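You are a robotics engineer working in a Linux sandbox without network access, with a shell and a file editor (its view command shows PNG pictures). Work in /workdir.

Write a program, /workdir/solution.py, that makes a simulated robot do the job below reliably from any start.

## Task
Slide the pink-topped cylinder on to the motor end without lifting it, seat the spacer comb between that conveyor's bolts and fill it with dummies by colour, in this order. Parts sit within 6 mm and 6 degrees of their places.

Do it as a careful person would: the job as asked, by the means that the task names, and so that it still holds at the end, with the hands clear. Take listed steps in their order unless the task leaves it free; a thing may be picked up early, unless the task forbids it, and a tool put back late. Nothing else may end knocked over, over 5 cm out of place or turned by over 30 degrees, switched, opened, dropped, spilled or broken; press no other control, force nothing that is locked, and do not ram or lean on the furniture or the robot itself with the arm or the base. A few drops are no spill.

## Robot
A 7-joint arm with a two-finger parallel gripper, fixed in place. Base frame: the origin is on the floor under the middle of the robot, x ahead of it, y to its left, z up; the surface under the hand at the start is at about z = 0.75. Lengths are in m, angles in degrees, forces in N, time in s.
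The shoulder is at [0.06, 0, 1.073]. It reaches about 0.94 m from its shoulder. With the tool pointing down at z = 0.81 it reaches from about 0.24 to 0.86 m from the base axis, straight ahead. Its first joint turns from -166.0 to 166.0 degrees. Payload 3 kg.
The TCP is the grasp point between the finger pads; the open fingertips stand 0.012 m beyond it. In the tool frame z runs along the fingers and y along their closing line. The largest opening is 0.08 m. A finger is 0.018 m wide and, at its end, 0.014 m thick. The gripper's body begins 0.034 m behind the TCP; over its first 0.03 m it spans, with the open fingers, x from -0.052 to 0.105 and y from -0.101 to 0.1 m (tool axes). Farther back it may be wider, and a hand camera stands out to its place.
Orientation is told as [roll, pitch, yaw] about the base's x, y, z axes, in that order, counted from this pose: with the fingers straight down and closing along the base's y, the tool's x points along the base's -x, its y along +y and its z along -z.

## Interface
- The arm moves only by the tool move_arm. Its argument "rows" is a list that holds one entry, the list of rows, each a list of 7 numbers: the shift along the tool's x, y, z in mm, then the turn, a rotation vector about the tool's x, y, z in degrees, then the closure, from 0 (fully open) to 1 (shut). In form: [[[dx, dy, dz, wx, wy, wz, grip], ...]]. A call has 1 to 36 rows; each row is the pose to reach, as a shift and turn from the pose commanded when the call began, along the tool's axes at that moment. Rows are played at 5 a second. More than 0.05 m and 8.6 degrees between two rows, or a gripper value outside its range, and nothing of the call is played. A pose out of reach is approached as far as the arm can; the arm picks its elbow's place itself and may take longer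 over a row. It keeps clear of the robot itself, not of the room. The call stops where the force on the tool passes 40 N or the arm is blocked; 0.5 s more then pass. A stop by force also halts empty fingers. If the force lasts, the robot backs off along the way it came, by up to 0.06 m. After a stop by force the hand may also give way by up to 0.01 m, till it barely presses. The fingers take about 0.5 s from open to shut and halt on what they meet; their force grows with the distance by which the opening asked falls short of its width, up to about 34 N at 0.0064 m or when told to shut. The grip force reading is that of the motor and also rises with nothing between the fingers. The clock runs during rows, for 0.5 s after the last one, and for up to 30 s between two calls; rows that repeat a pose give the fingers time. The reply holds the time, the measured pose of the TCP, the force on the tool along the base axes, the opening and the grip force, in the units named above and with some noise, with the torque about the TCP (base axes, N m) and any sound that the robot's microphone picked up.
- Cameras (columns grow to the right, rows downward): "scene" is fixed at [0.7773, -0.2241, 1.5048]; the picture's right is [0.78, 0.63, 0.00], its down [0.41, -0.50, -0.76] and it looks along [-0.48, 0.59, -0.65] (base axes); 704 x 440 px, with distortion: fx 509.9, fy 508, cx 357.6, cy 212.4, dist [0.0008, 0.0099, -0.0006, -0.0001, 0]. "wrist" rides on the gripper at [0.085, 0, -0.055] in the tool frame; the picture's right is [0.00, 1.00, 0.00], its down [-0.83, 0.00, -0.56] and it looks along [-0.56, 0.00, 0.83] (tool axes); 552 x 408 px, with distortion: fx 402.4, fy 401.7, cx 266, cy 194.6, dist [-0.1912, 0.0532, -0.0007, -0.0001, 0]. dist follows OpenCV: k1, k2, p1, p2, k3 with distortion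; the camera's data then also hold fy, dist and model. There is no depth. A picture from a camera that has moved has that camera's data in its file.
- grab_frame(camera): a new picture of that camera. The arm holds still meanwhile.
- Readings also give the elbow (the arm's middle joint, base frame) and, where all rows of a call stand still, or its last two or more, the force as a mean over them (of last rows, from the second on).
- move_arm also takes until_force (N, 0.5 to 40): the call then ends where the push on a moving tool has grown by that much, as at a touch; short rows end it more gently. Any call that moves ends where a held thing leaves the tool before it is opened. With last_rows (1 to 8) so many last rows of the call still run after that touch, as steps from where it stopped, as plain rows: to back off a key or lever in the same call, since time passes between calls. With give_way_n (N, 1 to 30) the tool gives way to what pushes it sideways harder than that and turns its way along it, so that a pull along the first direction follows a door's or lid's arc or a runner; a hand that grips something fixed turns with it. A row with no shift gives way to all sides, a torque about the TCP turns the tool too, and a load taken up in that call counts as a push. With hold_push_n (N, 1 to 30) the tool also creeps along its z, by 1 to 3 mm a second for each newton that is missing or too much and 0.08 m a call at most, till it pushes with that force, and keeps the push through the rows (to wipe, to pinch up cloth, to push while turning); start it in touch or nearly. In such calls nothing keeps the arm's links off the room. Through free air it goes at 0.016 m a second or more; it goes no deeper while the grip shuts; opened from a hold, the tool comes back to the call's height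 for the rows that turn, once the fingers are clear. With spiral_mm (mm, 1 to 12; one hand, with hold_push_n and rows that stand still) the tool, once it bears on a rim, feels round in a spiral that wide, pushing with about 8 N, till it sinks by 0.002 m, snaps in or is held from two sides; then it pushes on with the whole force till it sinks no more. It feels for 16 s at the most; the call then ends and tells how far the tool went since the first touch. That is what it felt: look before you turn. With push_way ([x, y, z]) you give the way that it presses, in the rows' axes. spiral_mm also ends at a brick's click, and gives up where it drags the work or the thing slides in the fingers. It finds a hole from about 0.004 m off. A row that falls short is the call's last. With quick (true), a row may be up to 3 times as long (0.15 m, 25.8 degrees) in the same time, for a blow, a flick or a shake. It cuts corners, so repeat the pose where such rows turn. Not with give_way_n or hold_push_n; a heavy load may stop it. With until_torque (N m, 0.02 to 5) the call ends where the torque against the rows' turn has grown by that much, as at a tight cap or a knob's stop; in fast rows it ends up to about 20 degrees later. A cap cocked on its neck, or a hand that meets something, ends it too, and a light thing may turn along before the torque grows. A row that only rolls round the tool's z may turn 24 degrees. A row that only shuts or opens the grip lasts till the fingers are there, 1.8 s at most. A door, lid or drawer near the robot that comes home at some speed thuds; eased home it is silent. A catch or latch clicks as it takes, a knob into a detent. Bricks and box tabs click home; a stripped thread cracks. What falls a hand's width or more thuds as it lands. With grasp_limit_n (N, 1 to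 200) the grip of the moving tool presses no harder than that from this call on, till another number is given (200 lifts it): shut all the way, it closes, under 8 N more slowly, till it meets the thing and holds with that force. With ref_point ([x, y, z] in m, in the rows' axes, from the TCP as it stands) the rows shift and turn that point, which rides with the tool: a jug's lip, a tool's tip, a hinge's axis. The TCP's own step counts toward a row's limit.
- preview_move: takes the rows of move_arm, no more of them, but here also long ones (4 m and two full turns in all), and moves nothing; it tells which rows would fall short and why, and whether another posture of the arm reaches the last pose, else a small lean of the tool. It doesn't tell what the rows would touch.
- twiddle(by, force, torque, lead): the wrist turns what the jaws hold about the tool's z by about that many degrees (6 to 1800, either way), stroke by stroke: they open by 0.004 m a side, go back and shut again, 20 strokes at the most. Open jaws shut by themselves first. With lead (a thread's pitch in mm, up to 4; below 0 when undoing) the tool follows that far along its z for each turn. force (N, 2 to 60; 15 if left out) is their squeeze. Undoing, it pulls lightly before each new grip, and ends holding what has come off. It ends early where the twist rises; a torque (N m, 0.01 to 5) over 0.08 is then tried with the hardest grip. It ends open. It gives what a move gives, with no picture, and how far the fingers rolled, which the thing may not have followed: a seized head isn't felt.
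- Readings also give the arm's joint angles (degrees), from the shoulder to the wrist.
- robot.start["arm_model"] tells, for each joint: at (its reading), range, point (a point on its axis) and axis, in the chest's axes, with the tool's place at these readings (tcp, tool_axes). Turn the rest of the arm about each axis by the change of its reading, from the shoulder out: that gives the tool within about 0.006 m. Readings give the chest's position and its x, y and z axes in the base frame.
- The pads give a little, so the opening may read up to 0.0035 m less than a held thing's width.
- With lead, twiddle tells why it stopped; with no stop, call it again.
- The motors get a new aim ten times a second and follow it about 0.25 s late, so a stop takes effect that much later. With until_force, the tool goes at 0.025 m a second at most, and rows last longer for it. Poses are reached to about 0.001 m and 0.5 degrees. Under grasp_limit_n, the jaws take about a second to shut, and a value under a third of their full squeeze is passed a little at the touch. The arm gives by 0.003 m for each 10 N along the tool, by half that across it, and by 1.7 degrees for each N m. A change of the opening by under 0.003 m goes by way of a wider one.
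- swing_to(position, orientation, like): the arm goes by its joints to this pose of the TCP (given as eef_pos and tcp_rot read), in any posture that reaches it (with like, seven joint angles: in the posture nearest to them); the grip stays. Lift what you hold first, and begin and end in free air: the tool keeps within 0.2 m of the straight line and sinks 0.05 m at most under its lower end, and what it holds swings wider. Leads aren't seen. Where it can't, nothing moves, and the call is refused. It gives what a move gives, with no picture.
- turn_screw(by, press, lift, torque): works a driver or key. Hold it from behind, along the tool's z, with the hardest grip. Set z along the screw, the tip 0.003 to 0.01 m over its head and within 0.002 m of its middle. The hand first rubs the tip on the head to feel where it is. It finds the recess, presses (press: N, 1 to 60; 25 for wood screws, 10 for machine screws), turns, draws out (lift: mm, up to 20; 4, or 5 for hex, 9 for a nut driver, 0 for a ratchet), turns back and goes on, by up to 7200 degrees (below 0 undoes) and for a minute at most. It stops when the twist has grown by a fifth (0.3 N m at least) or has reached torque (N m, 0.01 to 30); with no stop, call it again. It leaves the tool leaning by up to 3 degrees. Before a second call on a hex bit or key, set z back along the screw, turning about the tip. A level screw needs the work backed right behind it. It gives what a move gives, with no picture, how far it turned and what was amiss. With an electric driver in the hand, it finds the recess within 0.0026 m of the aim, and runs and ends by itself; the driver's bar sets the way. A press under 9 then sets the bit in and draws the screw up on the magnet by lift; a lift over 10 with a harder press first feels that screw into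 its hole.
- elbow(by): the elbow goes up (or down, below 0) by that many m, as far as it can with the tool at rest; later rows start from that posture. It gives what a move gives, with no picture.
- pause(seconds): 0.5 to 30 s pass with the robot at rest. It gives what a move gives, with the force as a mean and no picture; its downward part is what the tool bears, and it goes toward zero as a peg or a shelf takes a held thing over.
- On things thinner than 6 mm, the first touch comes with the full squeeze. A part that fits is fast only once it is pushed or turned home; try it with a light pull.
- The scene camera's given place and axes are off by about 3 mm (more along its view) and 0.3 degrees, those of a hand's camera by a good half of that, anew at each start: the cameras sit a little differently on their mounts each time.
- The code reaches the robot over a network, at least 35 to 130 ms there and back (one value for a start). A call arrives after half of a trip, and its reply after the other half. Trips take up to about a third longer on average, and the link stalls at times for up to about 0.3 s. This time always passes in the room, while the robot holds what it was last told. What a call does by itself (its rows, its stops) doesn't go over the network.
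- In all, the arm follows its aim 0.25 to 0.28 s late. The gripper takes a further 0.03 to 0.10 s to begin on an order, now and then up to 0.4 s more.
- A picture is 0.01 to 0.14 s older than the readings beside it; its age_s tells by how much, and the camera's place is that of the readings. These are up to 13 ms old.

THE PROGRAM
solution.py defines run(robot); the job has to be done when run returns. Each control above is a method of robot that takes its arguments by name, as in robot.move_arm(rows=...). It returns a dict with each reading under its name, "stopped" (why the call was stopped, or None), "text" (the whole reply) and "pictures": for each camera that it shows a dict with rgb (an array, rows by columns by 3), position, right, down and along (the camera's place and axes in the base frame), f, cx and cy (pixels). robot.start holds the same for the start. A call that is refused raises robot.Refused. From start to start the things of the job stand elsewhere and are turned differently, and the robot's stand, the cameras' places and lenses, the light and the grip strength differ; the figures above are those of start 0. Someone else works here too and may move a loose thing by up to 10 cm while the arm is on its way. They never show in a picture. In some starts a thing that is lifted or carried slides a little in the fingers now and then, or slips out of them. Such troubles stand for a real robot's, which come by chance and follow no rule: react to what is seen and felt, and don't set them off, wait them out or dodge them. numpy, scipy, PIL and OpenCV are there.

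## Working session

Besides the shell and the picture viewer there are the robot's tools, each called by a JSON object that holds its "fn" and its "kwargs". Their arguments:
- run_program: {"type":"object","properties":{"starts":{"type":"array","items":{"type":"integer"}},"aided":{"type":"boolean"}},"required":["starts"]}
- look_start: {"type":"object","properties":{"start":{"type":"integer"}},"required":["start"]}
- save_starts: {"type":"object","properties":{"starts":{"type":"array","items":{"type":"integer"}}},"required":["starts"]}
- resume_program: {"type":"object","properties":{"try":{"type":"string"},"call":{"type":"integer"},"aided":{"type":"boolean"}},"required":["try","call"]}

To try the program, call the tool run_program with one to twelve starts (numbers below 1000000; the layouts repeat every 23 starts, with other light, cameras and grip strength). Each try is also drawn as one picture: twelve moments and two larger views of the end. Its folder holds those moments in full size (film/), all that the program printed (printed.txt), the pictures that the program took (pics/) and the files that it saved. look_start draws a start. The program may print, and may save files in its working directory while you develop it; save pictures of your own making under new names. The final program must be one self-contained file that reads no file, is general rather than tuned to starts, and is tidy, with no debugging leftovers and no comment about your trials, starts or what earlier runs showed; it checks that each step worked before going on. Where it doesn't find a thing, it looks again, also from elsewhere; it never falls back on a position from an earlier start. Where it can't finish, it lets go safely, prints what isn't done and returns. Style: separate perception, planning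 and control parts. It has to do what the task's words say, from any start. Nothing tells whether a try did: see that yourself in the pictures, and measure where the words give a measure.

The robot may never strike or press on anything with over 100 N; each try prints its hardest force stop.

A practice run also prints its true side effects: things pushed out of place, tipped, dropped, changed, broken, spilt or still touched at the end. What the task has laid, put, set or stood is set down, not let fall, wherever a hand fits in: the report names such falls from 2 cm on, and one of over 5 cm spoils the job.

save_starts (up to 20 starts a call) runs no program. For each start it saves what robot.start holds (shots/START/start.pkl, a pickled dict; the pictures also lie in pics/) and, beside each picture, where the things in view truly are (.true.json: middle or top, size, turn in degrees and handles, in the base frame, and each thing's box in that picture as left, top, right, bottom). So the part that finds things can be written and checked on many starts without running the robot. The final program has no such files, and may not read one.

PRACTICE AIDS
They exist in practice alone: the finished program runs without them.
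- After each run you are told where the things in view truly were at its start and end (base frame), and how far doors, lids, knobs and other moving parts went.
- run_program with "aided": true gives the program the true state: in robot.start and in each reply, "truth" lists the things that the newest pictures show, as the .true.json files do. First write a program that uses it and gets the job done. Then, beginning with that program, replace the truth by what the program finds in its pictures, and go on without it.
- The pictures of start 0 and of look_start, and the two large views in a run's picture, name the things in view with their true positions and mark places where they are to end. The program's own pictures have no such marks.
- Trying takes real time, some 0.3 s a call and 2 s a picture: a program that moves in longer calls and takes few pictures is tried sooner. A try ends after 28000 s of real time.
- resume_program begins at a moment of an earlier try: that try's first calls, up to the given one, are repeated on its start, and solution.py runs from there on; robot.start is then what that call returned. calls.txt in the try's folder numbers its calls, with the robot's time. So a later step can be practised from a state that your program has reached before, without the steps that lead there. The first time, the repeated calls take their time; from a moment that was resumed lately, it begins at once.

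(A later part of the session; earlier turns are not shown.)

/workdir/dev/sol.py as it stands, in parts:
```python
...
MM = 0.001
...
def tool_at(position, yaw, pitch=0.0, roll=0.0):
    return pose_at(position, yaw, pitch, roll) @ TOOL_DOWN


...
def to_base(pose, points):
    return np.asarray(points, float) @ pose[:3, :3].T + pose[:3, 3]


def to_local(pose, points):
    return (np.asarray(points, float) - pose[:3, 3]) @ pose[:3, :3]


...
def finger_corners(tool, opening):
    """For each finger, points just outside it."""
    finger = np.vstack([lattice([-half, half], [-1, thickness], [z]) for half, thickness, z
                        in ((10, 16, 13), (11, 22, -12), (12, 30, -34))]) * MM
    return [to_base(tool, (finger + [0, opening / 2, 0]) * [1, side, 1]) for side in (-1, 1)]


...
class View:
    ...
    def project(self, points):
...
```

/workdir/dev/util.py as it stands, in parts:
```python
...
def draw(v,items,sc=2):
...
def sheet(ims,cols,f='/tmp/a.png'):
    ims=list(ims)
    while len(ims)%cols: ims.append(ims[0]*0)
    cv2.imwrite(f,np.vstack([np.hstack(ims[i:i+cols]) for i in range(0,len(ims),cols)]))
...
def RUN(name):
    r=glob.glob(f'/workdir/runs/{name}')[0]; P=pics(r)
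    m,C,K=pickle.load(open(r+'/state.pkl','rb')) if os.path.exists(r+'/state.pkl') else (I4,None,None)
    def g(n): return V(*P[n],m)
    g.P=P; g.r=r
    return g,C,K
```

```bash
cd /workdir/dev && cat p4_job.py x_dev.py; cat util.py rep.py mkfill.py
```

```text
# ======================================================================================
# Control: looking round the bench
# ======================================================================================

SEARCH_PLACES = ((0.12, -0.22), (-0.1, -0.12), (0.32, -0.2), (0.08, -0.04), (-0.1, -0.3))


class Bench:
    """Takes the hand camera to where the parts can be seen."""

    def __init__(self, arm):
        self.arm = arm
        self.conveyor = None

    @property
    def heading(self):
        return bearing(self.conveyor[:2, 0])

    @property
    def table(self):
        return self.conveyor[2, 3] - RAIL_HEIGHT

    @property
    def seat(self):
        return raised(self.conveyor, COMB_SEATED)

    def look_at(self, point, yaw, distance, pitch=0.0):
        self.arm.travel(viewpoint(self.arm.camera, point, yaw, distance, pitch))
        return self.arm.look()

    def look_along(self, x, y=-0.01, turn=0, distance=0.27):
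        """Look at a place in the conveyor's frame, from across the belt or turned from there."""
        point = to_base(self.conveyor, [x, y, -0.02])
        return self.look_at(point, self.heading + 90 + turn, distance)

    def look_at_seat(self):
        return [self.look_along(0, 0.02, turn, 0.29) for turn in (40, 0)]

    def find_conveyor(self):
        comb = find_comb(self.arm.scene(), TABLE_Z + COMB_HEIGHT)
        ahead = bearing((self.arm.pose if comb is None else comb)[:2, 3]) - 15
        views = []
        for turn in (0, -25, 25, -50, 50, -75):
            self.arm.travel(turned(ahead + turn) @ tool_at([0.42, 0, 1.17], 0))
            views.append(self.arm.look())
            for pose in find_conveyors(views):
                if to_local(pose, [0, 0, 0])[1] < 0:
                    return pose
        raise Trouble("the conveyor is not to be seen")

    def find_comb(self):
        for (x, y), turn in product(((-0.12, -0.22), *SEARCH_PLACES), (0, 40)):
            view = self.look_along(x, y, turn, 0.38)
            for z in (self.table + COMB_HEIGHT, self.seat[2, 3]):
                pose = find_comb(view, z)
                if pose is not None:
                    note('comb', S(self.conveyor, pose))  #DEV
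                    if tilt(pose) < 2:
                        pose = pose_at(pose[:3, 3], bearing(pose[:2, 0]))
                    backward = pose[:2, 0] @ self.conveyor[:2, 0] < 0
                    return pose @ pose_at([0, 0, 0], 180 * backward)
        raise Trouble("the comb is not to be seen")

    def find_cylinder(self, x):
        for along, turn in ((x, 0), (0.0, 0), (-x, 0), (x, 50), (0.0, 50), (-x, 50)):
            pose = find_cylinder(self.look_along(along, turn=turn), self.conveyor)
            if pose is not None:
                note('cyl', to_local(self.conveyor, pose[:3, 3]) / MM)  #DEV
                return pose
        raise Trouble("the cylinder is not to be seen on the belt")

    def find_dummy(self, colours, placed):
        """The colour and the grip of a loose dummy that has one of these colours."""
        for x, y in SEARCH_PLACES:
            views = [self.look_along(x, y, turn, 0.38).without(map(dummy_corners, placed))
                     for turn in (0, 50)]
            dummies = find_dummies(views, self.conveyor)
            note('dummies', [(k, (to_local(self.conveyor, p[:3, 3]) / MM).round(), round(tilt(p))) for k, p in dummies])  #DEV
            choice = best_grip(dummies, colours, placed, self.conveyor)
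            if choice:
                note('choice', choice[0], choice[1].part.width, np.array(tool_angles(choice[1].tool)), clearance(choice[1], self.conveyor), merit(choice[1], self.conveyor))  #DEV
                return choice
        raise Trouble(f"no {' or '.join(sorted(colours))} dummy is to be seen and reached")

    def survey(self):
        """Measure the conveyor, and with it how the hand camera sits on its mount."""
        self.conveyor = self.find_conveyor()
        views = [self.look_along(0.17, turn=turn) for turn in (50, 0)]
        comb = self.find_comb()
        around = [self.look_at(comb[:3, 3], bearing(comb[:2, 3]) + turn, 0.3, pitch)
                  for turn, pitch in ((-50, 20), (20, -8), (80, 25), (130, 0))]
        views += around + [self.look_along(-0.18, turn=turn) for turn in (55, -40, 0)]
        leeway = (10, 10, 5, 0.01, 0.01, 3)
        fits = fit_together([Guess(conveyor_outline, self.conveyor, leeway, views),
                             Guess(comb_outline, comb, leeway, around)], 8, MOUNT_LEEWAY)
        note('survey', fits[0].support, fits[1].support, S(np.eye(4), views[0].mount), fits[0].pose[:3, 3])  #DEV
        if fits[0].support < 0.7 or fits[1].support < 0.85:
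            raise Trouble("the pictures do not agree with each other")
        self.conveyor, self.arm.mount = fits[0].pose, views[0].mount


# ======================================================================================
# Control: handling a part
# ======================================================================================

class Hand:
    """Takes a part, keeps track of how it sits in the fingers, and sets it down."""

    def __init__(self, arm):
        self.arm = arm
        self.part = None
        self.held = None        # its pose in the tool frame
        self.origin = None      # where it was taken from

    def tool_for(self, pose, height=0.0):
        """The tool pose that has the part at this height above the pose."""
        return raised(pose, height) @ np.linalg.inv(self.held)

    def holding(self):
        return self.part is not None and abs(self.arm.opening - self.part.width) < 4 * MM

    def confirm(self, grip, pose):
        """Measure anew a part that should still be where it was seen."""
        view = self.arm.look().without(map(dummy_corners, grip.others))
        result = fit(grip.part.outline, pose, grip.part.leeway, [view], 12)
        note('confirm', grip.part.name, result.seen, result.support, S(pose, result.pose))  #DEV
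        if result.seen < 12 or result.support < 0.65:
            raise Trouble(f"the {grip.part.name} is no longer where it was seen")
        return result.pose

    def grasp(self, grip):
        arm, part = self.arm, grip.part
        self.held = np.linalg.inv(grip.tool) @ grip.pose
        arm.open_to(part.width + SPARE_OPENING)
        arm.travel(raised(grip.tool, 55 * MM))
        pose = self.confirm(grip, grip.pose)
        arm.go(self.tool_for(pose, 35 * MM), 0.06)
        arm.go(self.tool_for(pose), 0.04, until_force=6)
        arm.settle(self.tool_for(pose), 1 * MM)
        self.origin = self.confirm(grip, pose)
        if gap(self.origin, pose) > 3 * MM:
            raise Trouble(f"the {part.name} is not between the fingers")
        arm.open_to(0, grasp_limit_n=part.squeeze)
        self.part, self.held = part, np.linalg.inv(arm.pose) @ self.origin
        if not self.holding():
            raise Trouble(f"the fingers have missed the {part.name}")

    def check_hold(self):
        """Measure how the part sits in the fingers."""
        part, view, pose = self.part, self.arm.look(), self.arm.pose @ self.held
        result = fit(part.outline, pose, (2, 2, 0.3, 0.01, 0.01, part.play[5]), [view], 8)
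        note('hold', self.arm.opening, result.seen, result.support, S(pose, result.pose))  #DEV
        if result.support < 0.7 or abs(step_between(pose, result.pose)[1]) > 1.5 * MM:
            slid = fit(part.outline, pose, part.play, [view], 24)
            note('SLID', result.support, slid.seen, slid.support, S(pose, slid.pose))  #DEV
            if slid.support >= result.support:
                result = slid
        if not self.holding() or result.support < 0.5:
            raise Trouble(f"the {part.name} has slipped")
        self.held = np.linalg.inv(self.arm.pose) @ result.pose

    def carry(self, route):
        """Take the part gently through these poses."""
        for pose in route:
            self.arm.go(self.tool_for(pose), 0.1)
            self.arm.lift_elbow()
            self.check_hold()

    def lower_into(self, pose):
        """Lower the part into its place; if it lands on the rim, lift it and aim again."""
        arm, entry = self.arm, self.part.entry
        for shift in RETRY_SHIFTS:
            aim = pose @ pose_at([*shift, 0])
            arm.settle(self.tool_for(aim, entry + 3 * MM), 0.5 * MM)
            touched = arm.move(self.tool_for(aim, -8 * MM), 0.01, until_force=5)
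            note('lowered', self.part.name, S(pose, arm.pose @ self.held))  #DEV
            if not self.holding():
                raise Trouble(f"the {self.part.name} has slipped")
            if touched and (arm.pose @ self.held - pose)[2, 3] < 4 * MM:
                return self.release()
            self.carry([raised(pose, entry + HEADROOM)])
        raise Trouble(f"the {self.part.name} does not go into its place")

    def set_down(self, pose):
        self.arm.go(self.tool_for(pose, 20 * MM), 0.1)
        self.arm.move(self.tool_for(pose, -20 * MM), 0.015, until_force=4)
        self.release()

    def release(self):
        self.arm.open_to(self.part.width + 16 * MM)
        self.part = None
        self.arm.rise()

    def let_go(self):
        """Set down what is held where it was picked up, and take the hand clear."""
        if self.holding() and self.part is not CYLINDER:
            self.arm.travel(self.tool_for(self.origin, 50 * MM))
            self.set_down(self.origin)
        if self.part is not None:
            self.release()
        self.arm.rise()


# ======================================================================================
# Control: the job
# ======================================================================================

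# rounds: how often the action may be repeated before the check has to pass.
Step = namedtuple("Step", "name action check rounds")


class Job:
    def __init__(self, robot):
        self.arm = Arm(robot)
        self.bench = Bench(self.arm)
        self.hand = Hand(self.arm)
        self.comb = None            # its pose once it is seated
        self.empty = list(HOLES)

    @property
    def placed(self):
        """The poses of the dummies that are in the comb."""
        return [dummy_place(self.comb, hole[0]) for hole in HOLES if hole not in self.empty]

    def steps(self):
        return [Step("find the conveyor", self.bench.survey, None, 3),
                Step("slide the cylinder", self.slide_cylinder, self.cylinder_is_home, 6),
                Step("seat the comb", self.seat_comb, self.comb_is_seated, 8),
                Step("fill the comb", self.take_next_dummy, self.comb_is_full, 24)]

    def slide_cylinder(self):
        arm, hand = self.arm, self.hand
        cylinder = self.bench.find_cylinder(-0.18)
        places = slide_places(self.bench.conveyor, cylinder)
        grip = plain_grip(CYLINDER, cylinder, places[-1])
        hand.grasp(grip)
        for place in places:
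            hand.check_hold()
            target = pose_at((place - grip.tool @ hand.held)[:3, 3]) @ grip.tool
            # A light push straight down keeps the cylinder on the belt all the way.
            arm.go(at_height(target, arm.aim[2, 3]), 0.04, until_force=15,
                   hold_push_n=3, push_way=(-grip.tool[2, :3]).tolist())
        hand.release()

    def cylinder_is_home(self):
        place = to_local(self.bench.conveyor, self.bench.find_cylinder(0.18)[:3, 3])
        return np.linalg.norm(place[:2] - MOTOR_END) < 3.5 * MM

    def seat_comb(self):
        comb, seat = self.bench.find_comb(), self.bench.seat
        z = max(seat[2, 3] + COMB.entry, comb[2, 3]) + HEADROOM
        self.hand.grasp(plain_grip(COMB, comb, seat))
        self.hand.carry([at_height(comb, z), at_height(seat, z)])
        self.hand.lower_into(seat)

    def comb_is_seated(self):
        seat = self.bench.seat
        views = [view.without(map(dummy_corners, self.placed))
                 for view in self.bench.look_at_seat()]
        result = fit(comb_outline, seat, (5, 5, 5, 3, 3, 3), views)
        note('seated', result.support, S(seat, result.pose))  #DEV
        self.comb = at_height(pose_at(result.pose[:3, 3], bearing(result.pose[:2, 0])), seat[2, 3])
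        error = np.abs(step_between(seat, result.pose) / LEEWAY_UNITS)
        return result.support > 0.6 and (error < [4.5, 2, 2, 2, 1, 1]).all()

    def take_next_dummy(self):
        colour, grip = self.bench.find_dummy({colour for _, colour in self.empty}, self.placed)
        self.hand.grasp(grip)
        if tilt(grip.pose) < 45:
            self.insert(grip, min(x for x, wanted in self.empty if wanted == colour))
        else:
            self.stand_up(grip)

    def insert(self, grip, x):
        arm, hand = self.arm, self.hand
        hand.carry(dummy_route(self.bench.conveyor, hand.origin, dummy_place(self.comb, x)))
        view = arm.look().without(map(dummy_corners, [arm.pose @ hand.held, *grip.others]))
        result = fit(comb_outline, self.comb, (2, 2, 0.02, 0.01, 0.01, 0.2), [view], 12)
        note('hole', result.seen, result.support, S(dummy_place(self.comb, x), dummy_place(result.pose, x)))  #DEV
        if result.seen < 40 or result.support < 0.6:
            raise Trouble("the hole is not where it was seen")
        self.comb = result.pose
        hand.lower_into(dummy_place(self.comb, x))

    def stand_up(self, grip):
        """Lay the held dummy where there is room, grip it aslant and tip it on to its end."""
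        hand = self.hand
        laid, slanting, upright = standing_up(grip, self.bench.conveyor)
        note('LYING', to_local(self.bench.conveyor, [grip.pose[:3, 3], laid[:3, 3]]).ravel() / MM)  #DEV
        hand.carry(dummy_route(self.bench.conveyor, hand.origin, laid))
        hand.set_down(laid)
        hand.grasp(slanting)
        hand.carry([raised(hand.origin, 40 * MM), raised(upright, 25 * MM)])
        hand.set_down(upright)

    def comb_is_full(self):
        views = self.bench.look_at_seat()

        def filled(x, colour):
            place = dummy_place(self.comb, x)
            outline = dummy_outline(colour, sunk=DUMMIES[colour].entry + 20 * MM)
            result = fit(outline, place, (5, 5, 5, 0.01, 0.01, 0.01), views)
            note('filled' if result.support > 0.6 else 'empty', result.seen, result.support, S(place, result.pose))  #DEV
            return result.support > 0.6 and np.linalg.norm((result.pose - place)[:3, 3]) < 5 * MM

        self.empty = [hole for hole in HOLES if not filled(*hole)]
        return not self.empty

    def attempt(self, step):
        """Repeat a step's action until its check passes, or it has failed six times running."""
        failures = 0
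        for _ in range(step.rounds):
            try:
                step.action()
                failures = 0
            except Trouble as trouble:
                print(f"While trying to {step.name}: {trouble}.")
                note('TROUBLE', trouble)  #DEV
                self.hand.let_go()
                failures += 1
            if step.check() if step.check else not failures:
                return
            if failures == 6:
                break
        raise Trouble(f"it was not possible to {step.name}")


def run(robot):
    job = Job(robot)
    steps = job.steps()
    undone = list(steps)
    try:
        for step in steps:
            job.attempt(step)
            undone.remove(step)
            save(job)  #DEV
        undone = [step for step in steps[:-1] if step.check and not step.check()]
    except (Trouble, robot.Refused) as trouble:
        print(f"Giving up: {trouble}.")
        with suppress(Trouble, robot.Refused):
            job.hand.let_go()
    if undone:
        print(f"Not done: {'; '.join(step.name for step in undone)}.",
              f"{len(job.empty)} of the comb's holes are empty.")
    else:
        print("The job is done.")


# ---- development instrumentation ----
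import pickle, traceback
np.set_printoptions(precision=2, suppress=True, linewidth=200)
_log = open('log.txt', 'w'); _n = [0]
def S(a, b): return step_between(a, b) / LEEWAY_UNITS
def note(*a): print('   ', *[round(float(x), 4) if isinstance(x, (float, np.floating)) else x for x in a], file=_log, flush=True)
def save(job): pickle.dump((job.arm.mount, job.bench.conveyor, job.comb), open('state.pkl', 'wb'))
class _Spy:
    def __init__(s, r): s.r = r; s.start = r.start; s.Refused = r.Refused
    def __getattr__(s, name):
        def f(**k):
            out = getattr(s.r, name)(**k); _n[0] += 1
            o = {a: b for a, b in k.items() if a not in ('rows', 'push_way')}
            if 'eef_pos' in out:
                print(_n[0], name[:4], len(k['rows'][0]) if 'rows' in k else '', o or '', 't', out['time'], (np.array(out['eef_pos']) * 1000).round(1), out['tcp_rot'], 'F', out['contact_force'], 'T', out['wrist_torque'], 'w', out['grip_width'], out['grasp_force'], 'J', np.array(out['joint angles']).round().astype(int), (out['stopped'] or '')[:48], {a: b for a, b in out.items() if a not in ('time', 'eef_pos', 'tcp_rot', 'contact_force', 'wrist_torque', 'grip_width', 'grasp_force', 'joint angles', 'elbow', 'chest position', 'chest axes', 'stopped', 'text', 'pictures', 'taken', 'mean force', "joints allow a turn about the tool's z of")} or '', file=_log, flush=True)
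                print(_n[0], out['text'], file=open('texts.txt', 'a'))
            else: print(_n[0], name, file=_log, flush=True)
            return out
        return f
_run = run
def run(robot):
    try: _run(_Spy(robot))
    except Exception: print(traceback.format_exc()[-600:])
from sol import *
import glob,json,pickle,sys
from cam import loadd
np.set_printoptions(precision=2,suppress=True,linewidth=200)
CAM=np.eye(4); CAM[:3,:3]=Rotation.from_matrix(np.array([[0,1,0],[-.827,0,-.5622],[-.5622,0,.827]]).T).as_matrix(); CAM[:3,3]=[.085,0,-.0542]
def V(f,opening=.08,mount=np.eye(4)):
    v=View(loadd(f),mount); v.tool=v.reported@np.linalg.inv(CAM); v.f=f; return v.without(finger_corners(v.tool,opening))
def draw(v,items,sc=2):
    im=cv2.resize(cv2.imread(v.f),None,fx=sc,fy=sc,interpolation=cv2.INTER_CUBIC)
    cs,_=cv2.findContours(cv2.resize(v.clear,None,fx=sc,fy=sc).astype(np.uint8),cv2.RETR_LIST,cv2.CHAIN_APPROX_NONE); cv2.drawContours(im,cs,-1,(255,255,0),1)
    for o,pose in items:
        P,off,_=edge_offsets(v,o,pose,3)
        if len(P):
          for (x,y),e in zip((v.project(P)+.5)*sc-.5,off): cv2.circle(im,(int(round(x)),int(round(y))),1,(0,255,0) if abs(e)<1.2 else (0,255,255) if np.isfinite(e) else (0,0,0),-1)
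    cv2.putText(im,v.f.split('runs/')[-1],(4,14),0,0.45,(0,255,255),1)
    return im
def sheet(ims,cols,f='/tmp/a.png'):
    ims=list(ims)
    while len(ims)%cols: ims.append(ims[0]*0)
    cv2.imwrite(f,np.vstack([np.hstack(ims[i:i+cols]) for i in range(0,len(ims),cols)]))
def S(a,b): return step_between(a,b)/LEEWAY_UNITS
I4=np.eye(4)
import re,os
def pics(r):
    """call number -> (file, opening)"""
    fs=sorted((f for f in glob.glob(r+'/pics/*.png') if '/000_' not in f),key=lambda f:int(os.path.basename(f).split('_')[0])); out={}; w=.08; k=0
    for l in open(r+'/log.txt'):
        m=re.search(r' w ([-\d.]+) ',l)
        if m: w=float(m.group(1))
        if 'grab_frame' in l and k<len(fs): out[int(l.split()[0])]=(fs[k],w); k+=1
    return out
def RUN(name):
    r=glob.glob(f'/workdir/runs/{name}')[0]; P=pics(r)
    m,C,K=pickle.load(open(r+'/state.pkl','rb')) if os.path.exists(r+'/state.pkl') else (I4,None,None)
    def g(n): return V(*P[n],m)
    g.P=P; g.r=r
    return g,C,K
import sys,glob,re,numpy as np
for r in sorted(glob.glob(f'/workdir/runs/{sys.argv[1]}*'),key=lambda r:int(r.split('start')[-1])):
    L=open(r+'/log.txt').read().split('\n'); n=0; ev=[]; F=0; sup={}; low=[]; j3=0
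    for l in L:
        if l[:1].isdigit(): n=int(l.split()[0])
        m=re.search(r'F \[([^\]]*)\]',l)
        if m: F=max(F,np.linalg.norm(eval(m.group(1))))
        m=re.search(r'J \[([^\]]*)\]',l)
        if m: j3=max(j3,abs(int(m.group(1).split()[2])))
        w=l.split()
        if not w: continue
        if w[0] in('SLID','TROUBLE','LYING','NOTE') or 'sound' in l or ('reach' in l and ' elbo ' not in l): ev.append(f'   {n} '+(l.strip() if not l[0].isdigit() else l[l.index(' J '):])[:130])
        if w[0] in('hold','hole','filled','seated','confirm'):
            s=float(l[:l.index('[')].split()[-1]); sup[w[0]]=min(sup.get(w[0],1),round(s,2))
        if w[0]=='lowered': v=[float(x) for x in l[l.index('[')+1:-1].split()]; low.append('%s%.1f/%.1f'%(w[1][0],np.hypot(*v[:2]),v[2]))
        if w[0]=='cyl': cyl=l.strip()
    print(r.split('/')[-1],'F%.0f J3 %d'%(F,j3),*[f'{k}={v}' for k,v in sup.items()],*low)
    for e in ev[:14]: print(e)
import sys,pickle
m,C,K=pickle.load(open(f'/workdir/runs/{sys.argv[1]}/state.pkl','rb'))
open('x_state.py','w').write(f'''
def restored(robot):
    job=Job(robot); job.arm.mount,job.bench.conveyor,job.comb=map(np.array,({m.tolist()},{C.tolist()},{K.tolist()}))
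    return job
def _run(robot):
    job=restored(robot); job.arm.open_to(.055); job.comb_is_full()
    job.attempt(job.steps()[-1]); save(job); print('done',job.comb_is_seated())
''')
```

```bash
cd /workdir/dev && python rep.py 029; sed -n '/^84 /,/^92 /p;/^186 /,/^200 /p' ../runs/029_start9/log.txt | cut -c1-250
```

```text
029_start2 F4 J3 46 confirm=0.92 hold=0.82 seated=1 hole=0.99 filled=0.88 c0.4/0.2 r0.4/0.0 p0.9/0.1 r0.4/0.0 p1.0/0.0
029_start7 F4 J3 146 confirm=0.04 hold=0.39 seated=1 hole=1 filled=0.8 c0.3/0.2 r0.3/0.2 p0.5/-0.1 r0.9/0.3 p0.4/0.3
   152 TROUBLE stopped in row 10: the held thing left the tool; the commanded pose is now the measured one
   168 TROUBLE the red dummy is no longer where it was seen
   216 LYING [-140.16 -305.87  -75.8    50.   -250.    -75.45]
   236 TROUBLE stopped in row 15: the held thing left the tool; the commanded pose is now the measured one
   257 LYING [  36.58 -257.    -75.66   50.   -250.    -75.45]
   279 SLID 0.3898 61 1.0 [-0.16  1.11 -1.99  0.06  0.06  0.  ]
029_start9 F4 J3 43 confirm=0.86 hold=0.84 seated=1 hole=1 filled=0.89 c0.5/0.6 r0.3/0.0 r0.6/0.1 p0.1/0.1
   89 TROUBLE stopped in row 10: the held thing left the tool; the commanded pose is now the measured one
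   197 TROUBLE stopped in row 7: the force on the tool changed by as much as was asked; the commanded pose now lies on the row's line, as
   214 TROUBLE stopped in row 7: the force on the tool changed by as much as was asked; the commanded pose now lies on the row's line, as
   231 TROUBLE stopped in row 7: the force on the tool changed by as much as was asked; the commanded pose now lies on the row's line, as
   248 TROUBLE stopped in row 7: the force on the tool changed by as much as was asked; the commanded pose now lies on the row's line, as
   264 TROUBLE stopped in row 7: the force on the tool changed by as much as was asked; the commanded pose now lies on the row's line, as
   283 TROUBLE stopped in row 7: the force on the tool changed by as much as was asked; the commanded pose now lies on the row's line, as
029_start11 F4 J3 41 confirm=0.01 hold=0.79 seated=1 hole=1 filled=0.86 c0.4/0.2 p0.4/0.1 r0.8/0.1 r1.0/0.1 p0.4/0.0
   107 TROUBLE the red dummy is no longer where it was seen
029_start14 F4 J3 46 confirm=0.96 hold=0.82 seated=1 hole=1 filled=0.86 c0.6/0.8 p0.2/0.1 p1.0/0.3 r0.3/0.0 r1.1/0.1
   189 TROUBLE stopped in row 14: the held thing left the tool; the commanded pose is now the measured one
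   209 LYING [ 334.73 -174.55  -75.81   50.   -250.    -75.45]
029_start16 F4 J3 50 confirm=0.0 hold=0.44 seated=1 hole=1 filled=0.77 c0.7/-0.1 p0.5/-0.6 r0.7/-0.0 p0.8/0.2 r0.5/0.1
   138 TROUBLE the red dummy is no longer where it was seen
   158 TROUBLE stopped in row 10: the held thing left the tool; the commanded pose is now the measured one
   210 LYING [ 226.68 -178.68  -75.48   50.   -250.    -75.45]
   214 SLID 0.898 48 1.0 [-1.72  0.28  1.07  0.43 -0.02 -0.  ]
   232 SLID 0.4915 61 1.0 [ 0.15  1.02 -1.89 -0.25  0.07  0.  ]
   254 TROUBLE stopped in row 10: the held thing left the tool; the commanded pose is now the measured one
   273 LYING [  -8.1  -230.46  -75.47   50.   -250.    -75.45]
   296 SLID 0.4407 61 1.0 [ 0.03  0.89 -2.05 -0.38  0.18  0.  ]
029_start17 F3 J3 47 confirm=0.88 hold=0.82 seated=1 hole=1 filled=0.89 c0.9/0.4 r0.8/0.1 p0.9/0.2 r0.5/0.1 p0.4/0.3
029_start19 F5 J3 33 confirm=0.96 hold=0.84 seated=1 hole=1 filled=0.91 c0.7/0.1 r1.0/-0.1 r1.1/0.3 p1.2/0.0 p0.5/0.2
84 move 4  t 147.6 [519.1 334.1 835.6] [-0.2, 0.1, 90.2] F [-0.2, 0.3, -1.3] T [-0.02, 0.01, 0.0] w 0.0691 0.1 J [ 45  25  -8 123   6  32 -58]  
85 move 8 {'until_force': 6} t 150.1 [518.5 335.5 800.7] [-0.2, 0.1, 90.2] F [0.0, 0.3, 0.1] T [0.02, 0.01, -0.03] w 0.0691 0.1 J [ 44  30  -7 123   7  28 -59]  
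86 move 2  t 151.1 [518.4 335.7 800.8] [0.1, -0.1, 89.9] F [0.0, 1.0, -0.7] T [0.01, -0.02, 0.01] w 0.0691 0.1 J [ 44  30  -7 122   7  28 -59]  
87 grab_frame
    confirm purple dummy 87 1.0 [-0.07 -0.18  0.    0.   -0.   -0.  ]
88 move 3 {'grasp_limit_n': 10} t 154.9 [518.4 335.8 801. ] [0.1, -0.1, 89.9] F [0.5, -0.2, -0.4] T [-0.01, -0.01, -0.01] w 0.0392 8.5 J [ 44  30  -7 122   7  28 -59]  
89 move 10  t 158.0 [518.3 335.4 920.4] [0.0, -0.1, 89.9] F [-0.3, -1.3, 0.4] T [-0.02, 0.0, -0.05] w 0.0217 0.0 J [ 44  15  -8 123   3  42 -56] stopped in row 10: the held thing left the tool; {'heard': 'thud', 'stopped in row 10': 'the held thing l
    TROUBLE stopped in row 10: the held thing left the tool; the commanded pose is now the measured one
90 move 3  t 159.5 [518.3 335.4 920.4] [0.0, -0.1, 89.9] F [0.2, 0.0, 0.9] T [0.0, 0.0, -0.01] w 0.055 0.0 J [ 44  15  -8 123   3  42 -56]  
91 move 5  t 161.2 [518.6 335.8 975.1] [-0.1, -0.1, 89.9] F [-1.0, -0.4, 0.1] T [0.04, 0.03, -0.01] w 0.055 0.0 J [ 44  10  -8 121   2  49 -55]  
92 move 7  t 163.2 [ 518.7  481.8 1011. ] [0.1, 0.0, 84.9] F [-0.2, 0.5, -0.3] T [-0.04, -0.02, 0.01] w 0.055 0.1 J [ 49  23  -3  95   2  61 -39]  
186 grab_frame
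    filled 70 0.9571 [ 0.37  0.66 -0.54  0.    0.    0.  ]
    filled 118 0.9407 [-0.12  0.66 -0.27  0.    0.   -0.  ]
    empty 118 0.161 [ 1.56 -0.39 -0.87  0.    0.    0.  ]
    filled 119 0.8908 [ 0.26  1.04 -0.76  0.   -0.    0.  ]
187 move 14  t 325.9 [ 349.   213.4 1085.2] [-0.2, -0.1, 45.1] F [0.5, -0.2, 0.5] T [0.02, 0.01, 0.03] w 0.0553 0.1 J [ 68 -39 -28 149 -19  68   8]  
188 elbo  {'by': 0.2} t 327.4 [ 349.4  213.4 1085.3] [-0.2, 0.0, 45.1] F [0.6, -0.5, 1.1] T [0.0, 0.02, -0.03] w 0.0553 0.1 J [ 46 -35  -8 150  -6  65  -4]  {'out of reach, approached as far as the arm can': 'row 1'}
189 grab_frame
190 move 11  t 330.4 [ 452.3  175.7 1085.4] [0.1, 0.0, 94.9] F [0.2, -1.0, 0.3] T [0.0, 0.02, 0.01] w 0.0553 0.0 J [ 52 -23 -26 138 -11  63 -62]  
191 grab_frame
    dummies [('purple', array([ 105., -139.,  -76.]), 89)]
    choice purple 0.07 [ 87.14 -30.     0.  ] 0.0032 0.8672
192 move 3  t 335.2 [ 452.2  175.7 1085.4] [0.1, 0.0, 94.9] F [0.8, -0.2, 0.1] T [0.01, 0.04, -0.04] w 0.0802 0.0 J [ 52 -23 -26 138 -11  63 -62]  
193 move 10  t 337.8 [487.  373.1 975.2] [0.0, -30.1, 87.0] F [0.2, -1.3, 0.3] T [-0.01, -0.01, -0.03] w 0.0802 0.0 J [ 65   6 -26 132  51  32 -90]  
194 move 7  t 339.9 [487.5 374.2 824.6] [0.0, -30.1, 87.1] F [-0.2, -0.2, 0.4] T [0.0, 0.0, -0.02] w 0.0802 0.1 J [  60   27  -20  126   82   29 -118]  
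195 grab_frame
    confirm purple dummy 122 1.0 [ 0.92  0.07 -0.83 -0.7   0.16  0.  ]
196 move 4  t 341.5 [488.1 375.1 805.7] [-0.5, -29.8, 87.3] F [-0.8, 0.1, -0.3] T [0.03, 0.0, -0.01] w 0.0802 0.1 J [  60   30  -18  125   86   28 -121]  
197 move 8 {'until_force': 6} t 343.8 [488.2 373.3 776.6] [-0.8, -30.1, 87.5] F [-1.4, -0.1, 1.4] T [0.0, -0.03, 0.01] w 0.0801 0.1 J [  59   34  -18  123   92   29 -126] stopped in row 7: the force on the tool changed  {'stopped in row 7': "the forc
    TROUBLE stopped in row 7: the force on the tool changed by as much as was asked; the commanded pose now lies on the row's line, as far along as the tool got
198 move 14  t 347.2 [487.6 374.3 975.5] [-0.7, -30.1, 87.4] F [-0.1, 0.7, 0.4] T [0.02, 0.01, 0.05] w 0.0802 0.1 J [ 64   6 -26 132  51  31 -90]  
199 move 8  t 349.5 [ 519.4  481.5 1009.4] [-0.1, 0.0, 84.9] F [0.2, 1.2, 0.0] T [0.0, -0.01, 0.02] w 0.0802 0.0 J [ 73  27 -32  95  16  62 -48]  
200 elbo  {'by': 0.2} t 350.8 [ 519.3  481.8 1010.3] [-0.1, 0.0, 85.0] F [0.0, 0.3, 0.0] T [-0.02, -0.01, -0.01] w 0.0802 0.0 J [ 60  24 -15  95   7  61 -43]  {'out of reach, approached as far as the arm can': 'row 1'}
```

```bash
cd /workdir/dev && cat > t13.py <<'E'
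from util import *
g,C,K=RUN('029_start9')
ims=[draw(g(n),[],1.3) for n in (189,191,195)]
sheet(ims,3)
print(C)
print(open(g.r+'/printed.txt').read()[-600:])
E
python t13.py; grep -n "^197 \|^214 " ../runs/029_start9/texts.txt | cut -c1-700; ls ../runs/029_start9/film; sed -n '/^211 /,/^215 /p;/^229 /,/^231 /p;/^246 /,/^248 /p' ../runs/029_start9/log.txt | cut -c1-200
```

```text
[[ 0.71  0.71  0.    0.51]
 [-0.71  0.71 -0.    0.55]
 [-0.   -0.    1.    0.84]
 [ 0.    0.    0.    1.  ]]
he force on the tool changed by as much as was asked; the commanded pose now lies on the row's line, as far along as the tool got.
While trying to fill the comb: stopped in row 7: the force on the tool changed by as much as was asked; the commanded pose now lies on the row's line, as far along as the tool got.
While trying to fill the comb: stopped in row 7: the force on the tool changed by as much as was asked; the commanded pose now lies on the row's line, as far along as the tool got.
Giving up: it was not possible to fill the comb.
Not done: fill the comb. 1 of the comb's holes are empty.

1574:197 time: 343.8
1720:214 time: 374.1
00_0s.png
01_23s.png
02_54s.png
03_80s.png
04_103s.png
05_134s.png
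06_170s.png
07_213s.png
08_262s.png
09_335s.png
10_418s.png
11_505s.png
211 move 7  t 370.1 [487.5 373.5 825.4] [0.1, -29.9, 87.0] F [0.6, 1.0, -0.4] T [-0.02, -0.02, 0.01] w 0.0802 0.0 J [  52   26  -11  127   79   25 -116]  
212 grab_frame
    confirm purple dummy 122 1.0 [ 1.01 -0.02 -0.53 -0.7   0.14  0.  ]
213 move 4  t 371.7 [487.4 374.6 805.2] [-0.7, -30.2, 87.5] F [-0.2, -0.5, 0.0] T [0.02, 0.0, 0.01] w 0.0802 0.1 J [  51   28   -9  125   83   24 -121]  
214 move 8 {'until_force': 6} t 374.1 [488.2 375.3 776.5] [-0.8, -30.2, 87.5] F [-0.5, 1.1, 1.6] T [-0.01, -0.06, 0.01] w 0.0801 0.0 J [  49   33   -8  123   88   24 -126] stopped in row 7: the force 
    TROUBLE stopped in row 7: the force on the tool changed by as much as was asked; the commanded pose now lies on the row's line, as far along as the tool got
215 move 14  t 377.5 [487.9 374.6 974.9] [-0.7, -30.2, 87.5] F [0.1, 0.3, -0.3] T [0.01, 0.01, -0.03] w 0.0802 0.0 J [ 54   5 -14 132  50  30 -89]  
229 grab_frame
    confirm purple dummy 122 1.0 [ 0.53 -0.19 -0.63 -0.66  0.01  0.  ]
230 move 4  t 402.2 [488.  374.2 805.2] [-0.8, -30.1, 87.1] F [0.2, 0.1, 0.6] T [0.03, 0.01, 0.01] w 0.0802 0.0 J [  50   28   -8  125   83   24 -121]  
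231 move 8 {'until_force': 6} t 404.6 [488.9 374.7 776.6] [-0.8, -30.1, 87.1] F [-0.9, 0.3, 0.3] T [0.0, -0.01, 0.01] w 0.0802 0.0 J [  49   33   -7  123   88   23 -126] stopped in row 7: the force on
246 grab_frame
    confirm purple dummy 122 1.0 [ 0.82 -0.02 -0.56 -0.53  0.14  0.  ]
247 move 4  t 432.3 [488.7 374.9 805. ] [-0.8, -30.2, 87.5] F [-0.1, -0.1, -0.2] T [0.02, 0.01, -0.02] w 0.0802 0.0 J [  46   28   -4  125   82   22 -121]  
248 move 8 {'until_force': 6} t 434.5 [488.3 373.8 776.4] [-0.9, -30.2, 87.5] F [-1.7, 0.2, 2.0] T [-0.01, -0.07, -0.01] w 0.0801 0.1 J [  45   33   -3  123   86   22 -126] stopped in row 7: the force
```

View /tmp/a.png

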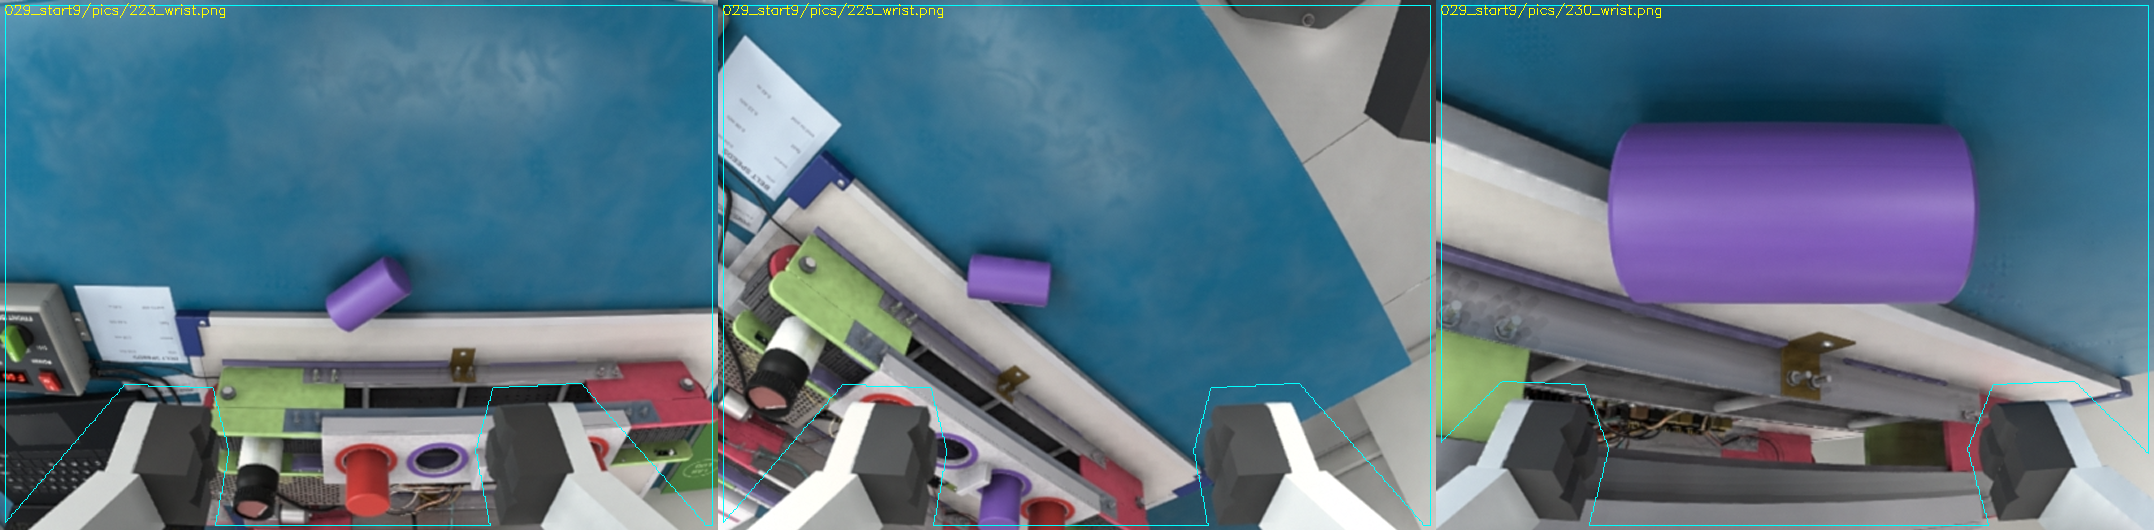

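```bash
cd /workdir/dev && cat > t13.py <<'E'
from util import *
g,C,K=RUN('029_start9')
ims=[]
for n in (191,195):
    v=g(n); sc=2; im=draw(v,[],sc)
    for y,z,col in ((-100,-85,(0,0,255)),(-100,-95,(0,255,255)),(-110,-95,(0,255,0))):
        P=to_base(C,np.c_[np.arange(-300,300,6),np.full(100,y),np.full(100,z)]*MM)
        for x,yy in (v.project(P)+.5)*sc-.5: cv2.circle(im,(int(x),int(yy)),1,col,-1)
    ims.append(im)
sheet(ims,2)
E
python t13.py
```

```text
(no output)
```

View /tmp/a.png

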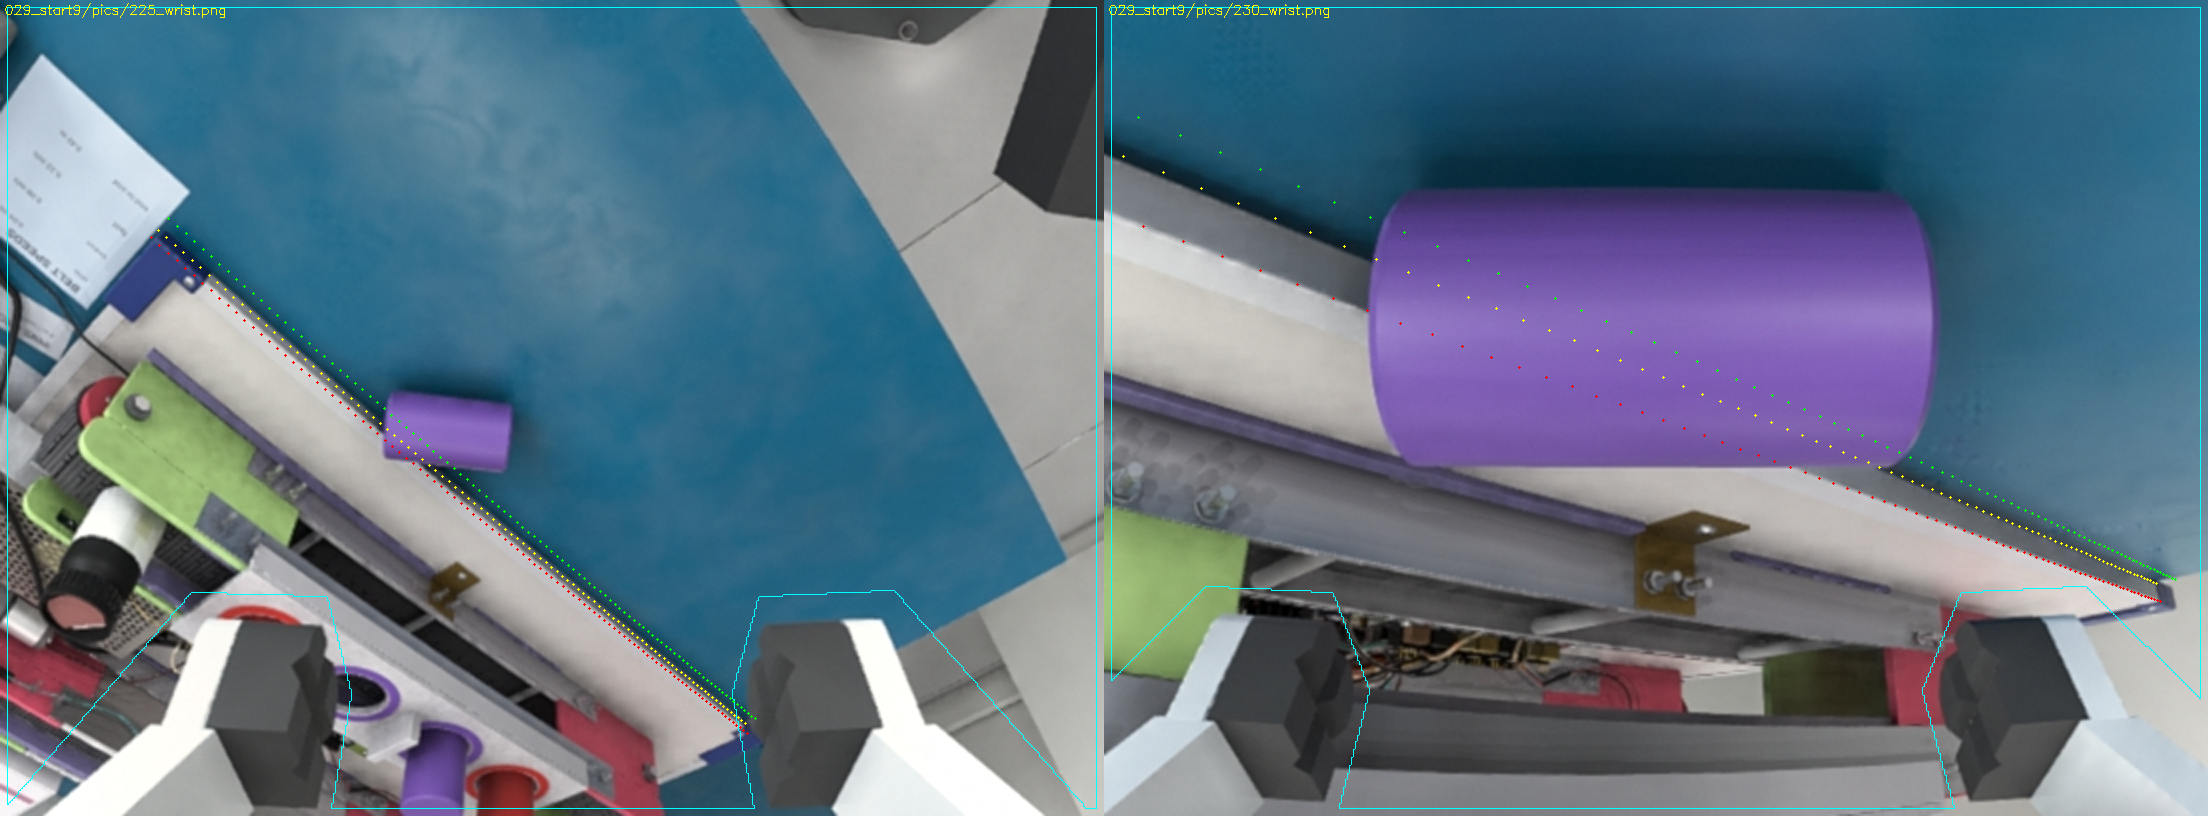

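```bash
cd /workdir/dev && sed -n 1574,1590p ../runs/029_start9/texts.txt | cut -c1-300; cat > t13.py <<'E'
from util import *
g,C,K=RUN('029_start9')
T=tool_at([.4882,.3743,.7765],87.5,-30.2,-0.8)
for f in finger_corners(T,.08): print((to_local(C,f[:4])/MM).round(1).tolist())
for p in ([105,0,-34],[105,0,-44],[105,0,-55],[22,101,-34],[22,-101,-34],[-22,101,-34],[-22,-101,-34],[-32,-101,-34],[-32,-101,-64],[-32,-101,-100],[-52,0,-44]):
    print(p,(to_local(C,to_base(T,np.array(p)*MM))/MM).round(1), ((to_base(T,np.array(p)*MM)-T[:3,3])/MM).round())
print(C[2,3])
E
python t13.py
```

```text
197 time: 343.8
eef_pos: [0.4882, 0.3733, 0.7766]
tcp_rot: [-0.8, -30.1, 87.5]
contact_force: [-1.4, -0.1, 1.4]
wrist_torque: [0.0, -0.03, 0.01]
grip_width: 0.0801
grasp_force: 0.1
joint angles: [59.3, 34.0, -18.1, 122.9, 91.5, 28.7, -126.2]
elbow: [0.2029, 0.1945, 1.2913]
joints allow a turn about the tool's z of: [240.0, -80.0]
chest position: [-0.0, -0.0, 1.0731]
chest axes: [[1.0, 0.0, 0.0], [0.0, 1.0, 0.0], [0.0, 0.0, 1.0]]
stopped in row 7: the force on the tool changed by as much as was asked; the commanded pose now lies on the row's line, as far along as the tool got
198 time: 347.2
eef_pos: [0.4876, 0.3743, 0.9755]
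tcp_rot: [-0.7, -30.1, 87.4]
contact_force: [-0.1, 0.7, 0.4]
[[123.7, -100.2, -74.1], [136.4, -88.8, -73.9], [135.4, -113.0, -84.2], [148.0, -101.6, -83.9]]
[[65.8, -152.5, -75.0], [53.2, -163.8, -75.2], [77.5, -165.2, -85.1], [64.9, -176.6, -85.3]]
[105, 0, -34] [ 177.3 -217.5  -91.8] [  -5. -108.  -23.]
[105, 0, -44] [ 180.6 -221.4  -83.1] [  -6. -113.  -15.]
[105, 0, -55] [ 184.3 -225.5  -73.6] [  -6. -118.   -5.]
[22, 101, -34] [  53.9 -232.3  -51.3] [-103.  -31.   17.]
[22, -101, -34] [203.9 -97.  -48.8] [ 99. -41.  20.]
[-22, 101, -34] [  28.3 -204.2  -29.1] [-101.    7.   39.]
[-22, -101, -34] [178.2 -68.9 -26.7] [100.  -3.  42.]
[-32, -101, -34] [172.4 -62.5 -21.7] [101.   5.  47.]
[-32, -101, -64] [182.3 -74.    4.3] [100. -10.  73.]
[-32, -101, -100] [194.1 -87.7  35.4] [ 98. -28. 104.]
[-52, 0, -44] [  89.  -121.2   -4.2] [ 0. 23. 64.]
0.8448629009187985
```

```bash
cd /workdir/runs && for r in */; do if [ -f $r/log.txt ]; then grep -H -B1 "the held thing left" $r/log.txt | grep -v TROUBLE | grep -v '^--' | sed -e 's/F \[[^]]*\] T \[[^]]*\]//' -e 's/J \[[^]]*\]//' -e 's#/log.txt##' | cut -c1-190; fi; done
```

```text
015_start2/-    hold 0.039 61 0.9836 [-0.01 -1.18  0.12  0.    0.   -0.  ]
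015_start2/:156 move 12  t 233.8 [639.2 204.8 934.8] [0.0, 0.0, 47.7]  w 0.0 28.7  stopped in row 9: the held thing left the tool;  {'stopped in row 9': 'the held thing left the tool; the co
015_start7/-    hold 0.0079 194 0.9897 [-0.95 -0.18  0.19  0.   -0.   -0.05]
015_start7/:60 move 13  t 96.5 [498.3  55.8 916.7] [-0.1, -0.5, 1.0]  w 0.0 32.3  stopped in row 9: the held thing left the tool;  {'stopped in row 9': 'the held thing left the tool; the com
015_start7/-    hold 0.0384 60 1.0 [ 0.18  0.92  0.02 -0.    0.    0.  ]
015_start7/:129 move 12  t 199.2 [396.8  31.5 918.6] [-0.3, -0.2, 64.3]  w 0.0 30.8  stopped in row 9: the held thing left the tool;  {'stopped in row 9': 'the held thing left the tool; the 
016_start16/-    hold 0.0389 62 1.0 [-2.11 -0.06 -0.03 -0.   -0.    0.  ]
016_start16/:98 move 12  t 168.0 [524.4 310.2 906.2] [0.1, -0.2, 40.7]  w 0.0002 25.0  stopped in row 8: the held thing left the tool;  {'stopped in row 8': 'the held thing left the tool; th
016_start16/-    hold 0.039 61 1.0 [ 0.12  0.28  0.09  0.   -0.   -0.  ]
016_start16/:145 move 18  t 242.3 [568.9 327.9 975.4] [0.2, 0.4, 104.2]  w 0.0 25.3  stopped in row 10: the held thing left the tool; {'heard': 'thud, thud', 'stopped in row 10': 'the held t
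029_start14/-    hold 0.0393 60 1.0 [-1.28  0.07  0.13  0.    0.   -0.  ]
029_start14/:189 move 21  t 312.4 [644.5 187.5 921.3] [0.0, -0.4, 111.0]  w 0.0215 0.0  stopped in row 14: the held thing left the tool; {'heard': 'thud', 'stopped in row 14': 'the held thin
029_start16/-157 move 3 {'grasp_limit_n': 10} t 273.4 [585.4 228.4 801.8] [-0.1, 0.0, 110.1]  w 0.0392 8.4   
029_start16/:158 move 10  t 275.9 [584.7 228.1 915. ] [0.0, 0.0, 110.1]  w 0.0193 0.1  stopped in row 10: the held thing left the tool; {'stopped in row 10': 'the held thing left the tool; t
029_start16/-253 move 3 {'grasp_limit_n': 10} t 447.3 [438.8 333.7 801.7] [0.2, 0.1, 110.1]  w 0.0395 8.7   
029_start16/:254 move 10  t 450.1 [438.9 334.4 920.8] [0.3, 0.1, 110.0]  w 0.0199 0.1  stopped in row 10: the held thing left the tool; {'stopped in row 10': 'the held thing left the tool; t
029_start7/-151 move 3 {'grasp_limit_n': 10} t 250.2 [398.8  31.7 801.3] [0.1, -0.1, 60.3]  w 0.0391 10.8   
029_start7/:152 move 10  t 252.7 [399.6  31.9 916.5] [-0.2, -0.1, 60.2]  w 0.0211 0.2  stopped in row 10: the held thing left the tool; {'stopped in row 10': 'the held thing left the tool; t
029_start7/-    hold 0.0393 59 1.0 [-0.4   0.03  0.08 -0.    0.    0.  ]
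029_start7/:236 move 18  t 400.2 [ 396.8 -122.7  823.6] [0.0, -32.5, 90.1]  w 0.0202 0.0  stopped in row 15: the held thing left the tool; {'stopped in row 15': 'the held thing left the tool
029_start9/-88 move 3 {'grasp_limit_n': 10} t 154.9 [518.4 335.8 801. ] [0.1, -0.1, 89.9]  w 0.0392 8.5   
029_start9/:89 move 10  t 158.0 [518.3 335.4 920.4] [0.0, -0.1, 89.9]  w 0.0217 0.0  stopped in row 10: the held thing left the tool; {'heard': 'thud', 'stopped in row 10': 'the held thing l
```

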